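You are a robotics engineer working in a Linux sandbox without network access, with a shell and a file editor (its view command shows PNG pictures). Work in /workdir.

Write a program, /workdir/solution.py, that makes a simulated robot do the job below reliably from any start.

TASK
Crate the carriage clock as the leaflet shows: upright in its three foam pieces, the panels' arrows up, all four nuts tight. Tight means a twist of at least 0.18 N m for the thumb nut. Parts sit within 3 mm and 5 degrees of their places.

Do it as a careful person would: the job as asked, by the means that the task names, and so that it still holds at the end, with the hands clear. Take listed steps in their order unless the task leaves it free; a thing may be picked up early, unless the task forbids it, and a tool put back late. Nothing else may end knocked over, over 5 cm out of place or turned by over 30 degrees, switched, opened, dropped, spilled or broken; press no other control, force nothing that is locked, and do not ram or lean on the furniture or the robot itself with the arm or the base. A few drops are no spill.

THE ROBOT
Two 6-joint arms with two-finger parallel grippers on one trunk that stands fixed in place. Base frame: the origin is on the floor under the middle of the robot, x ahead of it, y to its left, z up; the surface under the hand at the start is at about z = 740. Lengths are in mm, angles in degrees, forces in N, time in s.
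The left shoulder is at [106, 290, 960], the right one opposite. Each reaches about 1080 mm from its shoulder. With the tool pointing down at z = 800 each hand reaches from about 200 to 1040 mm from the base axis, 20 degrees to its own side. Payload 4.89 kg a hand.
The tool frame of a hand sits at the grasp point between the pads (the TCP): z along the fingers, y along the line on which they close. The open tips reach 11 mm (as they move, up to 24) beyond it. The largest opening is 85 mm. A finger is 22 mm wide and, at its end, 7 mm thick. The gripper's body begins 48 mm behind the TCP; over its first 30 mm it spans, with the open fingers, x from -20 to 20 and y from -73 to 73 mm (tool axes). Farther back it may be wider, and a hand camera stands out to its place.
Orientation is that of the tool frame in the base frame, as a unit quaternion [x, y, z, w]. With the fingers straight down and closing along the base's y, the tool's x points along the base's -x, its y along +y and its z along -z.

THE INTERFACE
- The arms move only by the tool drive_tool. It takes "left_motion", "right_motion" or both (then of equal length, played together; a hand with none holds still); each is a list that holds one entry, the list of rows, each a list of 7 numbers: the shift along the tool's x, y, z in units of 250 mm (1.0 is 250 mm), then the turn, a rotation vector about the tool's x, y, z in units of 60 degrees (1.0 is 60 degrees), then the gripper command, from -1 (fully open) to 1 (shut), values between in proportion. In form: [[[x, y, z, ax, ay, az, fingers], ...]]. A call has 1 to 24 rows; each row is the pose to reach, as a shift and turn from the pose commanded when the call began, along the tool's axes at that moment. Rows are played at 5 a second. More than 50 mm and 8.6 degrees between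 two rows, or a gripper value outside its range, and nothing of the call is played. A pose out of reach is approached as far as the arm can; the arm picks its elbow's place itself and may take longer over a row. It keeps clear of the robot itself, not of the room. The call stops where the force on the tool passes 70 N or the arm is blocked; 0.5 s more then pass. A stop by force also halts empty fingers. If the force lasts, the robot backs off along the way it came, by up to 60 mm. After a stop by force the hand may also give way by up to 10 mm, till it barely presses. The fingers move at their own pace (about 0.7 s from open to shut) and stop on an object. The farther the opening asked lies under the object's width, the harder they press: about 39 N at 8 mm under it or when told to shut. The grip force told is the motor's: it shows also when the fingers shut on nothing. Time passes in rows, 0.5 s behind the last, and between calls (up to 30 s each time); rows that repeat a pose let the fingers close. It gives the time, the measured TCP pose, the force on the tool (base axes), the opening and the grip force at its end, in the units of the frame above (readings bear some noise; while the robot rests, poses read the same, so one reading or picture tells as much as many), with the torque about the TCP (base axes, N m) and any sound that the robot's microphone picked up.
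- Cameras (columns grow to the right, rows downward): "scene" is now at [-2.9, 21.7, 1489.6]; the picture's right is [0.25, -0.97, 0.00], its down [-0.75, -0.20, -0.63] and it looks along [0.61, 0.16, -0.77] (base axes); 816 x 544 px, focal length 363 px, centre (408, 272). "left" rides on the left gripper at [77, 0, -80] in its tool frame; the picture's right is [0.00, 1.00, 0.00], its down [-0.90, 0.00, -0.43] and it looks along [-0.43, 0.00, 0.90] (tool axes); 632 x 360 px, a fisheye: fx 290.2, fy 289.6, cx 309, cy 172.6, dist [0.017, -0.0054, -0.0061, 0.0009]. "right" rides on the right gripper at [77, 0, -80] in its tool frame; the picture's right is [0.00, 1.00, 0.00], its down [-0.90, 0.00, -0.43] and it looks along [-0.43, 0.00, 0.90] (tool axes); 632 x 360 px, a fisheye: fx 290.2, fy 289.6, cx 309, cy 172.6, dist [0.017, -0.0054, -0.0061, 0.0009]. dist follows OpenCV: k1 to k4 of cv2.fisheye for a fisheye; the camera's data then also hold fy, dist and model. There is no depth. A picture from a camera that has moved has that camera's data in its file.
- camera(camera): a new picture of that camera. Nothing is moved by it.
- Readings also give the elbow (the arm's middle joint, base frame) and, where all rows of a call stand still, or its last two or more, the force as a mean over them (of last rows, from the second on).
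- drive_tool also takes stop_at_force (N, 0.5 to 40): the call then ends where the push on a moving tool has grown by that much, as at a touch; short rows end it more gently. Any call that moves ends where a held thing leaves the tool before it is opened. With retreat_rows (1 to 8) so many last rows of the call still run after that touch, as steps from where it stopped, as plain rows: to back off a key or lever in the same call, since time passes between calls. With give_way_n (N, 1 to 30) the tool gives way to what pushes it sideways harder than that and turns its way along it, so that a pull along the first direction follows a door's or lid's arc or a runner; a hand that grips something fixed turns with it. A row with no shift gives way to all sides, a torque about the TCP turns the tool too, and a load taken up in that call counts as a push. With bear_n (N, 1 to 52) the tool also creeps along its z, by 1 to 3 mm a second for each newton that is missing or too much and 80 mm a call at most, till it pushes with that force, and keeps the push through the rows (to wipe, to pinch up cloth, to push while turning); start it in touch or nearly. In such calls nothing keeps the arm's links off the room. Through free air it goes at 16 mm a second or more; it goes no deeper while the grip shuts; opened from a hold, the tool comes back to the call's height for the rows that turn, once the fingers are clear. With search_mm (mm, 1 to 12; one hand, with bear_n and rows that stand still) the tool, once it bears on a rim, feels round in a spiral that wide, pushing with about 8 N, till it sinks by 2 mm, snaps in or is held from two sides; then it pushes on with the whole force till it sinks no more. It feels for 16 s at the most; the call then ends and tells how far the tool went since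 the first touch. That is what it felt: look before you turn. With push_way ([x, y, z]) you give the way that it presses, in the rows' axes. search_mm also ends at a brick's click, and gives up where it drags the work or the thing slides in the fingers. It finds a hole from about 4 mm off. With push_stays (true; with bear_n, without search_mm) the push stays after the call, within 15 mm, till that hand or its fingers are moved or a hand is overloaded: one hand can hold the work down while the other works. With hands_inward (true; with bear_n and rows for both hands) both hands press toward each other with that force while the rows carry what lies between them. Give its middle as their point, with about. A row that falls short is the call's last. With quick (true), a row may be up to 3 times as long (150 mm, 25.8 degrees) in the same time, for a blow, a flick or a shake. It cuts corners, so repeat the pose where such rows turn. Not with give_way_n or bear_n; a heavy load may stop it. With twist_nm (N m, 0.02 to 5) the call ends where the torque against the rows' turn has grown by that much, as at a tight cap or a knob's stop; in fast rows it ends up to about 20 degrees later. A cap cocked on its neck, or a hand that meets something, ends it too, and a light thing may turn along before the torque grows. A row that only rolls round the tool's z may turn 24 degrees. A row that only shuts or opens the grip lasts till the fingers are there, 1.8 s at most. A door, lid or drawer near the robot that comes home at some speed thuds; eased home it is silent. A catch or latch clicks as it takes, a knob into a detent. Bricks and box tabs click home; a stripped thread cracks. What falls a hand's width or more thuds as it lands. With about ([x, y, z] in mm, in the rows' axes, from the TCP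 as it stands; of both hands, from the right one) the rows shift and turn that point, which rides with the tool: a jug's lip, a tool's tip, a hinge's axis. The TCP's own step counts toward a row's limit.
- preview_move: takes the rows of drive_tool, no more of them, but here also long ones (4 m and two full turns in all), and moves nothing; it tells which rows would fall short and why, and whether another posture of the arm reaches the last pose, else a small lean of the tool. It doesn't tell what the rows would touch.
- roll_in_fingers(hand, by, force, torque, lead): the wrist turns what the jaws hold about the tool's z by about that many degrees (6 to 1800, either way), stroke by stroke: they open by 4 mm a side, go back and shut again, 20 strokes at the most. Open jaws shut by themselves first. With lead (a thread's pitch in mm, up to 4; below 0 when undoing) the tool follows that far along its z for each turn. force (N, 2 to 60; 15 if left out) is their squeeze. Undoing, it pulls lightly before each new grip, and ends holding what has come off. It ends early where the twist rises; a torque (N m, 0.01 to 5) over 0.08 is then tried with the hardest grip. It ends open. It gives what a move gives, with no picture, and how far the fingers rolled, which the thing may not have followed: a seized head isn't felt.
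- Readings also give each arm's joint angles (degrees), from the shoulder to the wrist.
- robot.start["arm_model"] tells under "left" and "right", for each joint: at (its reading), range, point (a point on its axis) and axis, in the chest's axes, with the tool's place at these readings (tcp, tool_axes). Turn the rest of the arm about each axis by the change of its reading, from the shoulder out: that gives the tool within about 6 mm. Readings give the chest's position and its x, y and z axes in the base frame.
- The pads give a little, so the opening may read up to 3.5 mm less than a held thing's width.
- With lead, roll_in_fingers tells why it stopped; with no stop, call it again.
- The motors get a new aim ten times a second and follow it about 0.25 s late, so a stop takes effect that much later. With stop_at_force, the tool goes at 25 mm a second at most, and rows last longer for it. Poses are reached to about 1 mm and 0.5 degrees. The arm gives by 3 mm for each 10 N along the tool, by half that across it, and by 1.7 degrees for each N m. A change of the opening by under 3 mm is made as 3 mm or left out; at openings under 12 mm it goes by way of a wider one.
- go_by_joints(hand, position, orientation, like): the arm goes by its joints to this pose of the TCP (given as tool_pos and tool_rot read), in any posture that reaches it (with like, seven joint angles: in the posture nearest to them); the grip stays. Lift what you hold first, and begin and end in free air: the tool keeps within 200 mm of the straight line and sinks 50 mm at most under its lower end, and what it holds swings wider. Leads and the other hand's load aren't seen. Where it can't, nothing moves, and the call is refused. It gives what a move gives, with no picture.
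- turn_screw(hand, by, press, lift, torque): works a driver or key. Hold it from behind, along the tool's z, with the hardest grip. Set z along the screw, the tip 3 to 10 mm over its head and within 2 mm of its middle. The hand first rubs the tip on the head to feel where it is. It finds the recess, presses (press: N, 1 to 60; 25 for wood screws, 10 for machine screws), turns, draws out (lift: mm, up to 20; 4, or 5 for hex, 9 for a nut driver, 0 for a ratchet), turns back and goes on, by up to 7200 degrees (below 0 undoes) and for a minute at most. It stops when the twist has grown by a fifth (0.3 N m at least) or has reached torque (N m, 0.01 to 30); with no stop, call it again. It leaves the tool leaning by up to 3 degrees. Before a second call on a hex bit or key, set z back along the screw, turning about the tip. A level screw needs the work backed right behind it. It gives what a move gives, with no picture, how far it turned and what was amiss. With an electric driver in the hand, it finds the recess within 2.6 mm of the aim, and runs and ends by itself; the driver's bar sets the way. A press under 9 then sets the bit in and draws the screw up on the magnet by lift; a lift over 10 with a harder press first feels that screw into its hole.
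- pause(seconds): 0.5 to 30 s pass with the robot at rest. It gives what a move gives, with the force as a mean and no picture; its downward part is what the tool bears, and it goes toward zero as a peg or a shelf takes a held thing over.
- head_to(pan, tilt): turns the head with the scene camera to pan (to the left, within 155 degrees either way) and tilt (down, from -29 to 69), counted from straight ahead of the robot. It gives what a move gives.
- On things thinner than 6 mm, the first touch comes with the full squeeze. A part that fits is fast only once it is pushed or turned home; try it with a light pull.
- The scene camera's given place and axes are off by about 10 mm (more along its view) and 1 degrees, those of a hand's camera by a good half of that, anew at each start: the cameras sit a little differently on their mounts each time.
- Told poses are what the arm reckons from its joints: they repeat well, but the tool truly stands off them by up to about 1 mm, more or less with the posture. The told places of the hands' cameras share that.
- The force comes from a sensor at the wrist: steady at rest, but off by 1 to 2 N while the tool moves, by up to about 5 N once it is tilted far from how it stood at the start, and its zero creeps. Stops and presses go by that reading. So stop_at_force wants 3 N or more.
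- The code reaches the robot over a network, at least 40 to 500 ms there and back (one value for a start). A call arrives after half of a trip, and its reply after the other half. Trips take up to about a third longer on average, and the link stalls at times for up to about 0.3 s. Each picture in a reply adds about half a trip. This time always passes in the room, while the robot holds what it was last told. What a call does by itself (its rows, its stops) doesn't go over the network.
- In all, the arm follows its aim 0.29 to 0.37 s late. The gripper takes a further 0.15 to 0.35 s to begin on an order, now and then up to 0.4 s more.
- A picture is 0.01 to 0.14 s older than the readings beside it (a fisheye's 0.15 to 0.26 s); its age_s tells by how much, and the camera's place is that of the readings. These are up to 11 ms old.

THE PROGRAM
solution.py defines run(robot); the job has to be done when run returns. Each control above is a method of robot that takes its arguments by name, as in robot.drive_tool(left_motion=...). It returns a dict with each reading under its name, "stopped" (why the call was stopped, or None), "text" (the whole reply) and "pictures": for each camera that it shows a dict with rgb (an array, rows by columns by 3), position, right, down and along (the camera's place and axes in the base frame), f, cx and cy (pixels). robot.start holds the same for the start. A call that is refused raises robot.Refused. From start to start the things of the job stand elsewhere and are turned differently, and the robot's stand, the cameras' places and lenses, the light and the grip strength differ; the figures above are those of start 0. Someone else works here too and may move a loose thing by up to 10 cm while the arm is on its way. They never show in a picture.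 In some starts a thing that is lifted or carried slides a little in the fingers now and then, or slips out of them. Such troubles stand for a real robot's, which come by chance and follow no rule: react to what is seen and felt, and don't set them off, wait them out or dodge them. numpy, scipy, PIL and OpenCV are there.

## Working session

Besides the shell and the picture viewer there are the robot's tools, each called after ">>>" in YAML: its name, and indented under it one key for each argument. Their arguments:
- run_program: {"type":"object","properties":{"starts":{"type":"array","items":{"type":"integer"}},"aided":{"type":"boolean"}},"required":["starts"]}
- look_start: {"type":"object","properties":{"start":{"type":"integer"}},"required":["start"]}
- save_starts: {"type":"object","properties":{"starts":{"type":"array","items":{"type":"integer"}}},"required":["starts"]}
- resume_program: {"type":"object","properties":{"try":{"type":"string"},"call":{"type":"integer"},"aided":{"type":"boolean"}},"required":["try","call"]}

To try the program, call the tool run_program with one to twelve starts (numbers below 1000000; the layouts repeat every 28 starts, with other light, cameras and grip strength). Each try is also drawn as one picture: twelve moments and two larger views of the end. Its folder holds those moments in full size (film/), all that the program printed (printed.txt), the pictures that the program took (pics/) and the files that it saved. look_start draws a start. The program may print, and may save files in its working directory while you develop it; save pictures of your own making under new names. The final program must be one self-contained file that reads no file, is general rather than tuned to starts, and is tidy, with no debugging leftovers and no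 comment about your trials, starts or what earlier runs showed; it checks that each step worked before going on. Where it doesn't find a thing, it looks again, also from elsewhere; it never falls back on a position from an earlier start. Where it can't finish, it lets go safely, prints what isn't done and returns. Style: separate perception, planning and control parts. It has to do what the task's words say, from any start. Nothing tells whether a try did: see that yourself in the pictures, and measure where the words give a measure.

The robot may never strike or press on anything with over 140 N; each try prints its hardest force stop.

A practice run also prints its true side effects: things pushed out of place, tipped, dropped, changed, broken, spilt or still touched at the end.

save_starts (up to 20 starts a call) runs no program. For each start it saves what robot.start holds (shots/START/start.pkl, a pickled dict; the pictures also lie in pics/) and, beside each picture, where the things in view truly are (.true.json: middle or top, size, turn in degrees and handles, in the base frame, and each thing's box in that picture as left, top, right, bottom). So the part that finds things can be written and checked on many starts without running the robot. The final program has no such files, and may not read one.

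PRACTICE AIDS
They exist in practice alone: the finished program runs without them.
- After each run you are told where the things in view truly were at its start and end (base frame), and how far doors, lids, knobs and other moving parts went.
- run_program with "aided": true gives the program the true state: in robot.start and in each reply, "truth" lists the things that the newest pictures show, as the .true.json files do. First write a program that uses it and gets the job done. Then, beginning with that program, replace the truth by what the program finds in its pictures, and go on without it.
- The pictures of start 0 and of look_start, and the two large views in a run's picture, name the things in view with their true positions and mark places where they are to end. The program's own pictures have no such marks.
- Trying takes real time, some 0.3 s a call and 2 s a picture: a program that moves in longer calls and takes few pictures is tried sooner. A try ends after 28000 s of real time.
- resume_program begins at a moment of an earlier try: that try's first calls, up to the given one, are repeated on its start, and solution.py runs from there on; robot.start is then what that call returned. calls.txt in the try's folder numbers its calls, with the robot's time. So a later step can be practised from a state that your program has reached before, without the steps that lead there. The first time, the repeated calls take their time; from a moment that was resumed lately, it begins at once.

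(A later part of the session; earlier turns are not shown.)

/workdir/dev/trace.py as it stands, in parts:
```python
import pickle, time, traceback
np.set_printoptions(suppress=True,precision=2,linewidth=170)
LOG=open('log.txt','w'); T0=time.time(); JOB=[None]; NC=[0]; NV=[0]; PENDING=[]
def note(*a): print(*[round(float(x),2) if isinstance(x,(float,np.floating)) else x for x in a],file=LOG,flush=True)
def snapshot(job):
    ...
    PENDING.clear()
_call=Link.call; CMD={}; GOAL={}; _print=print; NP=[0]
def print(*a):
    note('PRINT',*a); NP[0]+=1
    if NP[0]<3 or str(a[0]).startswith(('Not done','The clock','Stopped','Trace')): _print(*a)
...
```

```bash
cd /workdir; cat > /tmp/p.py <<'E'
s=open('dev/trace.py').read()
s=s.replace("import pickle, time, traceback","import pickle, time, traceback, builtins")
s=s.replace("def note(*a): print(","def note(*a): builtins.print(")
s=s.replace("_print=print;","_print=builtins.print;")
open('dev/trace.py','w').write(s)
E
python3 /tmp/p.py; dev/mk 1; cat src/g_grasps.py src/h_planner.py
```

```text
built 2323 lines
from f_reach import *


# ======================================================================
# Planning: the leaflet's steps, and the ways to hold each part
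# ======================================================================

@dataclass(eq=False)
class Slot:
    """A part's place in the base's frame, whose y points away from the robot."""
    kind: str
    T: np.ndarray
    entry: float                  # the height over its seat at which the part begins to slide in
    play: tuple = (3.0, 5.0)      # how far off and turned it may sit, so that the next parts still fit
    bias: tuple = (0.0, 0.0)      # where to aim within its play

    @property
    def over_rods(self):
        """The height over its seat at which the part is level with the rods' ends."""
        return ROD_TOP_Z - self.T[2, 3] - SHAPES[self.kind].bounds[0, 2]


def leaflet():
    """The places in the leaflet's order; of like ones, those far from the robot come first."""
    corners = [(k, *ROD_XY[k]) for k in (3, 2, 0, 1)]
    sides = [(0, ROD_OFFSET, 0), (-ROD_OFFSET, 0, 90), (ROD_OFFSET, 0, 90), (0, -ROD_OFFSET, 0)]
    return [Slot("cradle", flat_pose(0, 0, DECK_Z), 10, (1.2, 0.9)),
            Slot("clock", flat_pose(0, 0, 38), 22),
            Slot("collar", flat_pose(0, 0, 60), 53, (1.4, 1.0)),
            *[Slot("post", flat_pose(x, y, 81, 90 * k), 146, bias=0.5 * np.sign((x, y))) for k, x, y in corners],
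            *[Slot("panel", flat_pose(x, y, DECK_Z, yaw), 110) for x, y, yaw in sides],
            Slot("pad", flat_pose(0, 0, 114), 22),
            Slot("top", flat_pose(0, 0, 136), 36),
            *[Slot("bar", flat_pose(0, y, 142), 30) for y in (ROD_OFFSET, -ROD_OFFSET)],
            *[Slot("nut", flat_pose(x, y, 154), 18) for _, x, y in corners]]


@dataclass
class Hold:
    """How a kind of part is taken. Foam is held from inside its holes, so that it keeps its shape."""
    width: float          # the opening while it is held
    openings: tuple       # on the way in and out
    top: float            # the height of the face that the fingers reach over
    depths: tuple         # and how far they do
    turns: tuple          # directions of the closing axis
    leans: tuple = (0, 15, 30)
    slides: tuple = (0,)  # along the part, from its middle
    shallow: tuple = (0,)  # of a leaning hand: toward its own side of the part
    inside: bool = False
    weight: float = 0.7


QUARTERS, HALVES, ANY_TURN = (0, 90, 180, 270), (0, 180), tuple(range(0, 360, 15))
HOLDS = {
    "cradle": Hold(41, (15,), 34, (17,), QUARTERS, inside=True),
    "collar": Hold(41, (24,), 54, (7,), QUARTERS, inside=True),
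    "pad": Hold(77, (58,), 20, (10,), (90, 270), (0, 15), inside=True),
    "clock": Hold(48, (68, 58), 67, (30, 45), QUARTERS, (0, 15, 30, 45), shallow=(0, 10), weight=3.8),
    "post": Hold(30, (48, 38), 55, (19, 35, 50, 66), QUARTERS, (0, 10, 20, 30, 40, 50, 60, 75, 90),
                 shallow=(0, 7, 15)),
    "panel": Hold(6, (22, 14), 109, (19,), HALVES, (0, 10, 20, 30), (0, -20, 20)),
    "top": Hold(18, (36,), 20, (12.5,), HALVES, weight=1.6),
    "bar": Hold(24, (42, 32), 12, (10,), HALVES, slides=(0, -25, 25)),
    "nut": Hold(27, (44, 35), NUT_HEIGHT, (10,), ANY_TURN, (0, 15, 30, 45), shallow=(0, 4)),
}


def symmetries(kind):
    """The turns that leave a part looking the same."""
    if kind == "post":
        return [pose(), END_OVER_END]
    turns = {"clock": (0,), "top": (0,), "cradle": QUARTERS, "collar": QUARTERS, "nut": ANY_TURN[::2]}
    return [pose(rot=rot_z(turn)) for turn in turns.get(kind, HALVES)]


def resting_poses(kind):
    """How a part can be left on the bench, each with a cost: upright, or on its side on the way to that."""
    shape = SHAPES[kind]
    turns = [(0, pose())] + [(0, END_OVER_END)] * (kind == "post")
    if kind in ("post", "clock", "nut"):
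        turns += [(14, pose(rot=rot_y(90) @ rot_z(roll))) for roll in (ANY_TURN if kind == "nut" else QUARTERS)]
    turns = [(cost, T @ pose(-shape.centre)) for cost, T in turns]
    return [(cost, shifted(T, -UP * apply(T, shape.hull)[:, 2].min())) for cost, T in turns]


@dataclass(eq=False)
class Grasp:
    """The tool's pose in a part's frame."""
    T: np.ndarray
    lean: float
    cost: float
    plain: bool       # over the part's middle and at the least depth, as fits into the crate


@lru_cache(maxsize=None)
def grasps(kind):
    """The hand may lean about its closing axis, so the pads always lie flat on the part."""
    hold, part, found = HOLDS[kind], Body(kind, pose()), []
    leans = sorted({sign * lean for lean in hold.leans for sign in (1, -1)})
    for lean, depth, slide, shallow in itertools.product(leans, hold.depths, hold.slides, hold.shallow):
        if shallow and abs(lean) < 30:
            continue
        pad_z = hold.top - depth + 10 * math.cos(math.radians(lean)) + 11 * abs(math.sin(math.radians(lean)))
        pads = tool_pose((slide + shallow * np.sign(lean), 0, pad_z), 0, (0, lean, 0))
        cost = abs(slide) / 15 + shallow / 6 + (lean / 35) ** 2 * (depth == hold.depths[0])
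        for turn in hold.turns:
            T = flat_pose(0, 0, 0, turn) @ backed(pads, tip_reach(hold.width) - 10)
            if clearance(hand_shape(hold.openings[-1]), T, [part]) > (-2 if hold.inside else 2.5):
                found.append(Grasp(T, lean, cost, depth == hold.depths[0] and not shallow))
    if kind == "post":
        found += [replace(grasp, T=END_OVER_END @ grasp.T) for grasp in found]
    return found
from g_grasps import *


# ======================================================================
# Planning: which hand takes which part, and along what route
# ======================================================================

HOVERS = (95.0, 42.0)       # how far behind a grasp the hand stops to look
HEADROOM = 15.0
MOST_LEAN = 62.0


class Skyline:
    """The height of the bodies over the bench, a little widened."""

    def __init__(self, bodies, widen=20):
        self.heights = np.full((130, 200), TABLE_Z)
        for body in bodies:
            corners, covered = body.corners, np.zeros(self.heights.shape, np.uint8)
            cv2.fillConvexPoly(covered, cv2.convexHull(np.int32(self._cells(corners)[::-1]).T.copy()), 1)
            self.heights = np.maximum(self.heights, covered * corners[:, 2].max())
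        self.heights = ndimage.maximum_filter(self.heights, 2 * (widen // 10) + 1)

    def _cells(self, points):
        return tuple(np.clip(np.rint(points[..., k] / 10).astype(int) + first, 0, size - 1)
                     for k, first, size in ((0, 0, 130), (1, 100, 200)))

    def rise(self, points, floor=TABLE_Z):
        """By how much points have to rise to be over everything."""
        return float((np.maximum(self.heights[self._cells(points)], floor) - points[..., 2]).max())


@dataclass(eq=False)
class Plan:
    """One hand takes a part and puts it into its slot, or, with no slot, upright on the bench."""
    side: str
    part: Body
    grasp: Grasp
    goal: np.ndarray = None     # the part's pose at the end, in the frame of the slot or the base frame
    slot: Slot = None
    opening_in: int = 0
    opening_out: int = 0

    @property
    def pick(self):
        return self.part.world @ self.grasp.T


def at_height(tool, z):
    return shifted(tool, UP * (z - tool[2, 3]))


def at_most(tool, x):
    return shifted(tool, (min(0.0, x - tool[0, 3]), 0, 0))


def strain(tool):
    """How awkward a tool pose is: best is straight down, with the camera on the robot's side."""
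    lean = math.degrees(math.acos(np.clip(-tool[2, 2], -1, 1)))
    return math.inf if lean > MOST_LEAN else (lean / 25) ** 2 + (heading_of(tool) / 90) ** 2


def cheapest(options, judge, limit=math.inf):
    """Of (cost, option) pairs, the one whose cost is least once the judge has added to it."""
    best, chosen = limit, None
    for cost, option in sorted(options, key=lambda pair: pair[0]):
        if cost >= best:
            break
        total = cost + judge(option)
        if total < best:
            best, chosen = total, option
    return best, chosen


class Planner:
    """Chooses grasps and routes for the scene as it is known."""

    def __init__(self, scene, chains):
        self.scene, self.chains = scene, chains
        self.failed_picks = []
        self._stations = {}

    @property
    def front(self):
        """Behind this x stand leaflets and other tall things: a hand goes there only straight ahead."""
        return self.scene.base.T[0, 3] if self.scene.base else 550.0

    def within_reach(self, side, tool):
        """A tool pose, drawn toward the arm's own side of the bench until the arm reaches it."""
        chain = self.chains[side]
        way = unit((chain.home - tool[:3, 3]) * (1, 1, 0))
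        for distance in range(0, 500, 20):
            if chain.solve(shifted(tool, way * distance)) is not None:
                return shifted(tool, way * distance)
        return None

    @staticmethod
    def clear_height(skyline, tools, load, floor=TABLE_Z):
        """The height of the TCP at which the hand and its load pass over everything in some poses."""
        points = hand_shape(60).points[::5]
        if load:
            points = np.vstack([points, apply(load.T, load.shape.points[::4]), apply(load.T, load.shape.hull)])
        return skyline.rise(place_all(np.array([at_height(tool, 0) for tool in tools]), points), floor) + HEADROOM

    def lifted(self, side, tool, load, skyline):
        """The pose over a tool pose from which the hand can come forward; None if it is out of reach."""
        way = leg(tool, at_most(tool, self.front), 0, 20)
        for floor in (TABLE_Z + 110, TABLE_Z):
            over = at_height(tool, max(tool[2, 3], self.clear_height(skyline, way, load, floor)))
            if self.chains[side].solve(over) is not None:
                return over
        return None

    def route(self, side, start, goal, load):
        """Waypoints from one tool pose to another: up, forward, across, back and down."""
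        chain, skyline = self.chains[side], Skyline(self.scene.bodies)
        if np.linalg.norm((goal - start)[:2, 3]) < 12 and gap(start, goal)[1] < 6:
            return [at_height(goal if goal[2, 3] < start[2, 3] else start, max(start[2, 3], goal[2, 3])), goal]
        first, last = (self.lifted(side, tool, load, skyline) for tool in (start, goal))
        first, last = start if first is None else first, goal if last is None else last
        for front in self.front - np.arange(0, 200, 25):
            a, b = at_most(first, front), at_most(last, front)
            z = self.clear_height(skyline, leg(a, b, chain.turn_between(a, b), 20), load, TABLE_Z + 110)
            a, b = at_height(a, max(z, a[2, 3])), at_height(b, max(z, b[2, 3]))
            if chain.solve(a) is not None and chain.solve(b) is not None:
                break
        points = [start]
        for point in (at_height(first, a[2, 3]) if first[0, 3] <= front else first, a, b, last, goal):
            if max(gap(points[-1], point)) > 0.5:
                points.append(point)
        return points[1:] or [goal]

    def station(self, side, part, grasp, tools):
        """What it costs to have the hand at a grasp and on the way there, and the opening to have."""
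        key = side, part, np.round(tools[0], 2).tobytes()
        if key not in self._stations:
            others, load = self.scene.without(part), Body(part.kind, inv(grasp.T), True)
            cost, opening = self.cramp(tools, HOLDS[part.kind], others)
            if math.isfinite(cost):
                cost += self.stretch(side, tools, load, others)
            if math.isfinite(cost):
                cost += self.snag(tools[0], HOLDS[part.kind], others)
            self._stations[key] = cost, opening
        return self._stations[key]

    @staticmethod
    def cramp(tools, hold, others):
        """The cost of too little room for the open hand, and the opening at which it is least."""
        best = (math.inf, 0)
        for opening in hold.openings:
            hand = hand_shape(opening)
            room = clearance(hand, tools[0], others, 6.0 if hold.inside else min(6.0, (opening - hold.width) / 2))
            if room > -2 and apply(tools[0], hand.hull)[:, 2].min() > TABLE_Z + 0.5:
                room = min(clearance(hand, tool, others, room) for tool in tools[1:])
                best = min(best, (0.1 * (6 - room) ** 2 + 8 * max(0.0, 1 - room), opening), key=lambda b: b[0])
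            if room >= 4:
                break
        return best

    @staticmethod
    def snag(tool, hold, others):
        """The cost of what the shut fingers may catch on, at a grasp and straight over it."""
        room = 3.0
        for height in (0, 12, 28, 50, 80):
            room = clearance(hand_shape(hold.width), shifted(tool, UP * height), others, room)
            if room < -0.5:
                return math.inf
        return (3 - room) ** 2

    def burden(self, part):
        """The cost of what lies on a part."""
        room = min(clearance(part.shape, shifted(part.world, UP * height), self.scene.without(part), -1.0)
                   for height in (10, 25, 50))
        return 3 * (-1 - room)

    def stretch(self, side, tools, load, others):
        """Infinite where the arm can't get to a grasp and away with the load; else the cost of clutter there."""
        chain = self.chains[side]
        joints = chain.solve(tools[0])
        if joints is None or chain.solve(tools[-2]) is None or self.lifted(side, tools[0], load, Skyline(others)) is None:
            return math.inf
        wrist = chain.wrist_points(joints)
        if Skyline(others, 50).rise(wrist) > -WRIST_RADIUS:
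            return math.inf
        clutter = self.scene.clutter[np.linalg.norm(self.scene.clutter - tools[0][:3, 3], axis=1) < 400]
        near_hand = box_distance(apply(inv(tools[0]), clutter), hand_shape(40).solids) < 12
        near_wrist = cKDTree(wrist).query(clutter)[0] < WRIST_RADIUS + 10
        return min((near_hand | near_wrist).sum() / 25, 6.0)

    def judge_pick(self, plan):
        tools = [backed(plan.pick, distance) for distance in (0, 15, 28, *HOVERS[::-1])]
        cost, plan.opening_in = self.station(plan.side, plan.part, plan.grasp, tools + [shifted(tools[-1], UP * 45)])
        alike = [np.abs(tools[0] - pick)[:3] < (0.3, 0.3, 0.3, 10) for pick in self.failed_picks]
        return cost + 6 * sum(test.all() for test in alike)

    def judge_place(self, plan):
        place = (self.scene.base.T @ plan.slot.T if plan.slot else pose()) @ plan.goal @ plan.grasp.T
        tools = [shifted(place, UP * height) for height in (0, 15, 40, 60)]
        cost, plan.opening_out = self.station(plan.side, plan.part, plan.grasp, tools)
        return cost

    def awkward(self, side, tool):
        return strain(tool) + self.chains[side].stretch(tool)

    def picks(self, parts, busy):
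        """Every way to take one of some parts in which the hand doesn't lean too far, with a first cost."""
        self._stations = {}
        burdens = {part: self.burden(part) for part in parts}
        for side, part in itertools.product(self.chains, parts):
            for grasp in grasps(part.kind):
                cost = grasp.cost + self.awkward(side, part.world @ grasp.T) + 0.7 * (side != busy)
                cost += burdens[part] - min(burdens.values())
                if math.isfinite(cost):
                    yield cost, Plan(side, part, grasp)

    def straight_in(self, parts, slot, busy):
        """The best way to take one of some parts and put it into a slot, and its cost."""
        options, target = [], self.scene.base.T @ slot.T
        for cost, plan in self.picks(parts, busy):
            if abs(plan.grasp.lean) <= (0 if slot.kind == "nut" else 30) and plan.grasp.plain:
                for turn in symmetries(slot.kind):
                    more = abs(plan.grasp.lean) / 4 + 1.5 * self.awkward(plan.side, target @ turn @ plan.grasp.T)
                    options.append((cost + more, replace(plan, goal=turn, slot=slot)))

        def judge(plan):
            cost = self.judge_pick(plan)
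            return cost + self.judge_place(plan) if math.isfinite(cost) else cost

        return cheapest(options, judge)

    def free_spots(self, part, count=14):
        """Places for a part on the bench, with room round them and in easy reach of both arms, with their costs."""
        radius = np.linalg.norm(part.shape.bounds[1, :2])
        spots = self.scene.bare_spots(radius + 18)
        room = np.min([box_distance(apply(inv(body.world), spots), body.shape.bounds[None])
                       for body in self.scene.without(part)], 0) - radius
        costs = np.linalg.norm((spots[:, :2] - (540, 0)) / (150, 250), axis=1) + 100 / np.clip(room, 1, 70)
        costs[(room < 10) | (spots[:, 0] > self.front + 40)] = np.inf
        chosen = []
        for k in np.argsort(costs)[:np.isfinite(costs).sum()]:
            if len(chosen) < count and all(np.linalg.norm(spots[k] - spots[j]) > 35 for j in chosen):
                chosen.append(k)
        return [(costs[k], spots[k]) for k in chosen]

    def put_down(self, plan, spots):
        """The best place to stand a part that is taken as planned, and its cost."""
        options = []
        for extra, rest in resting_poses(plan.part.kind):
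            if math.isfinite(strain(rest @ plan.grasp.T)):
                for (cost, spot), yaw in itertools.product(spots, range(0, 360, 30)):
                    goal = flat_pose(*spot, yaw) @ rest
                    cost += extra + self.awkward(plan.side, goal @ plan.grasp.T)
                    options.append((cost, replace(plan, goal=goal, slot=None)))

        def judge(option):
            others = self.scene.without(plan.part)
            return self.judge_place(option) if clearance(plan.part.shape, option.goal, others) > 10 else math.inf

        return cheapest(options, judge)

    def by_way_of_bench(self, parts, busy):
        """The best way to stand one of some parts on the bench, to be taken anew, and its cost."""
        whole, spots = {}, {part: self.free_spots(part) for part in parts}
        parts = [part for part in parts if spots[part]]

        def least_to_come(plan):
            return (plan.grasp.lean / 25) ** 2 + spots[plan.part][0][0]

        def judge(plan):
            cost = self.judge_pick(plan)
            if math.isfinite(cost):
                more, whole[plan] = self.put_down(plan, spots[plan.part])
                cost += more - least_to_come(plan)
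            return cost

        cost, plan = cheapest([(cost + least_to_come(plan), plan) for cost, plan in self.picks(parts, busy)], judge)
        return cost, whole.get(plan)

    def next_move(self, parts, slot, busy):
        """A plan that brings one of some parts into a slot, or nearer to it; None if there is none."""
        cost, plan = self.straight_in([part for part in parts if abs(part.world[2, 2]) > 0.96], slot, busy)
        if cost > 20 and slot.kind != "panel":
            other_cost, other = self.by_way_of_bench(parts, busy)
            if other_cost + 10 < cost:
                cost, plan = other_cost, other
        self.cost = cost  # dev
        return plan

    def in_the_way(self):
        """The loose parts that lie in or on the base."""
        inside = Body("room", self.scene.base.T, shape=Shape([block(166, 166, DECK_Z - 4, ROD_TOP_Z)]))
        return [part for part in self.scene.bodies if part.kind in HOLDS and not part.sits_on
                and clearance(part.shape, part.T, [inside]) < 3]
```

>>> run_program:
  starts: [5]

```text
start 5: the program ran to its end; ended at 126 s after 60 calls; force stops 0; side effects: none; picture: runs/014_start5/film.png
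truly, at the start (base frame, mm): crate base middle [575.0, 195.0, 826.0], turned -90.0 degrees; foam cradle middle [509.0, 374.0, 757.0], turned 107.0 degrees; foam collar middle [730.0, 551.0, 767.0], turned -88.0 degrees; foam pad middle [538.0, 553.0, 750.0], turned 7.0 degrees; carriage clock middle [634.0, 370.0, 778.0], turned 168.0 degrees; corner post middle [441.0, 13.0, 803.0], turned -96.0 degrees; side panel middle [433.0, -194.0, 800.0], turned -92.0 degrees; corner post middle [475.0, 72.0, 795.0], turned -39.0 degrees; side panel middle [473.0, -195.0, 800.0], turned -92.0 degrees; corner post middle [634.0, -189.0, 795.0], turned 123.0 degrees; side panel middle [513.0, -197.0, 800.0], turned -92.0 degrees; corner post middle [518.0, -19.0, 803.0], turned -88.0 degrees; side panel middle [553.0, -198.0, 800.0], turned -92.0 degrees; crate top middle [773.0, -147.0, 750.0], turned -102.0 degrees; clamp bar middle [591.0, -14.0, 746.0], turned -87.0 degrees; clamp bar middle [638.0, 10.0, 746.0], turned -90.0 degrees
truly, at the end (base frame, mm): crate base middle [575.0, 195.0, 826.0], turned -90.0 degrees; foam cradle middle [576.0, 195.0, 783.0], turned 180.0 degrees; foam collar middle [730.0, 551.0, 767.0], turned -88.0 degrees; foam pad middle [538.0, 553.0, 750.0], turned 7.0 degrees; carriage clock middle [634.0, 370.0, 778.0], turned 168.0 degrees; corner post middle [441.0, 13.0, 803.0], turned -96.0 degrees; side panel middle [433.0, -194.0, 800.0], turned -92.0 degrees; corner post middle [475.0, 72.0, 795.0], turned -39.0 degrees; side panel middle [473.0, -195.0, 800.0], turned -92.0 degrees; corner post middle [634.0, -189.0, 795.0], turned 123.0 degrees; side panel middle [513.0, -197.0, 800.0], turned -92.0 degrees; corner post middle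 [518.0, -19.0, 803.0], turned -88.0 degrees; side panel middle [553.0, -198.0, 800.0], turned -92.0 degrees; crate top middle [773.0, -147.0, 750.0], turned -102.0 degrees; clamp bar middle [591.0, -14.0, 746.0], turned -87.0 degrees; clamp bar middle [638.0, 10.0, 746.0], turned -90.0 degrees
Stopped: dev stop.
Not done: clock, collar, post, post, post, post, panel, panel, panel, panel, pad, top, bar, bar, nut, nut, nut, nut
```

```bash
cd /workdir; dev/mk; W=220 dev/lg 014 5 "=====" | head -60
```

```text
built 2323 lines
===== 0 cradle call 37 t 37.6 real 82
== plan cradle left slot [508 373 756] tilt 0 lean 0 heading 17 open 15 15 cost 4.41
   #38 drive l  16 t 71.6 [534.7 194.3 967.1] F[-0.4 0.4 -0.2] w 85.1 0.1   e[-0.1 0.2 -2.8] c[0.2 -0.4 0.0] a0.5
  view 25 l
  crate [0.78] 814 [-0.49 -0.04  0.02 -0.03 -0.1  -0.03]
   #40 drive l  13 t 75.2 [509.0 374.3 885.0] F[0.3 0.7 -0.3] w 15.2 0.0   e[0.5 0.6 -0.4] c[-0.0 0.4 0.3] a0.2
   #41 drive l saf=5 1 t 76.4 [508.2 372.7 873.9] F[-0.3 0.4 0.2] w 15.2 0.0   e[-0.3 -1.0 -0.4] c[-0.4 -0.6 -0.1] a0.2
  view 26 l
  track cradle [0.82] [-0.03  1.02 -0.08  0.05 -0.01 -0.04]
   #43 drive l saf=4.0 2 t 79.6 [509.9 375.1 821.1] F[0.4 0.4 0.2] w 15.2 0.1   e[0.5 1.1 -0.1] c[0.1 0.4 -0.2] a0.2
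  view 27 l
  track cradle [0.8] [-0.22  0.05  0.18 -0.03  0.01 -0.  ]
   #45 drive l saf=4.0 8 t 83.0 [509.4 373.8 779.9] F[0.2 0.7 -0.6] w 15.2 0.0   e[0.1 -0.4 0.5] c[0.0 -0.1 0.3] a0.4
  short [ 0.07 -0.44 -0.52]
   #46 drive l  2 t 89.0 [509.3 373.7 779.9] F[0.3 0.9 -0.2] w 43.1 0.0   e[-0.1 -0.1 0.0] c[-0.1 -0.2 0.3] a0.1
   #47 drive l saf=3.9000000000000004 7 t 97.2 [508.9 372.9 966.9] F[-0.1 0.8 -0.7] w 43.1 0.1   e[-0.4 -0.8 -0.1] c[-0.2 -0.1 0.1] a0.0
  view 28 l
  load cradle [0.7 0.67] [-0.31  0.13 -1.57 -0.02  0.24  0.49]
   #49 drive l  13 t 101.0 [574.2 194.0 971.7] F[0.0 1.0 -0.3] w 43.1 0.0   e[-0.6 -0.4 -0.7] c[-0.2 -0.3 0.2] a0.3
  view 29 l
  load cradle [0.71 0.68] [ 0.14 -0.13 -0.07 -0.19 -0.22 -0.08]
  crate [0.73] 425 [ 0.06  0.94 -0.05  0.02 -0.02  0.05]
  off 2.06 [   1.5     0.35 -146.41]
   #51 drive l saf=5 5 t 108.2 [576.8 194.4 825.3] F[0.3 0.0 0.0] w 43.1 0.1   e[1.1 0.1 0.0] c[0.5 -0.2 0.2] a0.3
  view 30 l
  load cradle [0.67 0.64] [-0.01  0.27 -0.04  0.34  0.01  0.06]
  crate [0.7] 328 [-0.74 -0.15  0.4  -0.02  0.09 -0.  ]
  off 1.76 [-0.94  0.56  0.41]
   #53 drive l saf=5 3 t 110.0 [575.4 195.3 826.0] F[-0.1 0.1 0.4] w 43.1 0.1   e[-0.5 0.3 0.3] c[0.0 0.1 0.5] a0.4
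  view 31 l
  load cradle [0.67 0.64 0.61 0.27 0.22] [ 0.02 -0.06  0.02 -0.05 -0.   -0.02]
  crate [0.68] 325 [-0.1   0.24  0.36 -0.02  0.08  0.02]
  off 1.07 [ 0.64 -0.21 -0.31]
   #55 drive l saf=4 15 t 114.9 [576.3 194.9 804.8] F[0.3 0.7 0.6] w 42.4 0.1 r15 (left hand): TOUCH  
  height 0.11
   #56 drive l  2 t 116.7 [576.2 194.9 804.7] F[0.0 0.7 -0.6] w 14.8 0.1   e[-0.1 0.0 -0.1] c[-0.1 0.0 -0.1] a0.0
   #57 drive l  11 t 119.6 [576.2 194.8 864.2] F[0.2 0.7 -0.4] w 14.8 0.1   e[0.0 -0.1 -0.5] c[-0.1 -0.1 -0.6] a0.0
  view 32 l
  crate [0.73] 858 [ 0.54  0.13 -0.2  -0.   -0.06  0.03]
  track cradle [0.77] [ 0.01 -0.03 -0.16 -0.17 -0.11  0.01]
  seated cradle 0.77 False [ 0.06  0.93 -0.   -0.   -0.   -0.14]
PRINT Stopped: dev stop.
   #59 drive l  5 t 121.8 [575.7 194.9 946.0] F[-0.4 0.9 -0.2] w 14.8 0.0   e[-0.5 0.1 0.1] c[-0.6 0.0 -0.5] a0.0
   #60 drive l  16 t 125.7 [401.0 700.1 1081.1] F[0.3 0.3 -0.1] w 14.8 0.0   e[1.0 0.1 1.1] c[0.4 0.1 0.6] a0.2
PRINT Not done: clock collar post post post post panel panel panel panel pad top bar bar nut nut nut nut
END t 125.7 real 150
```

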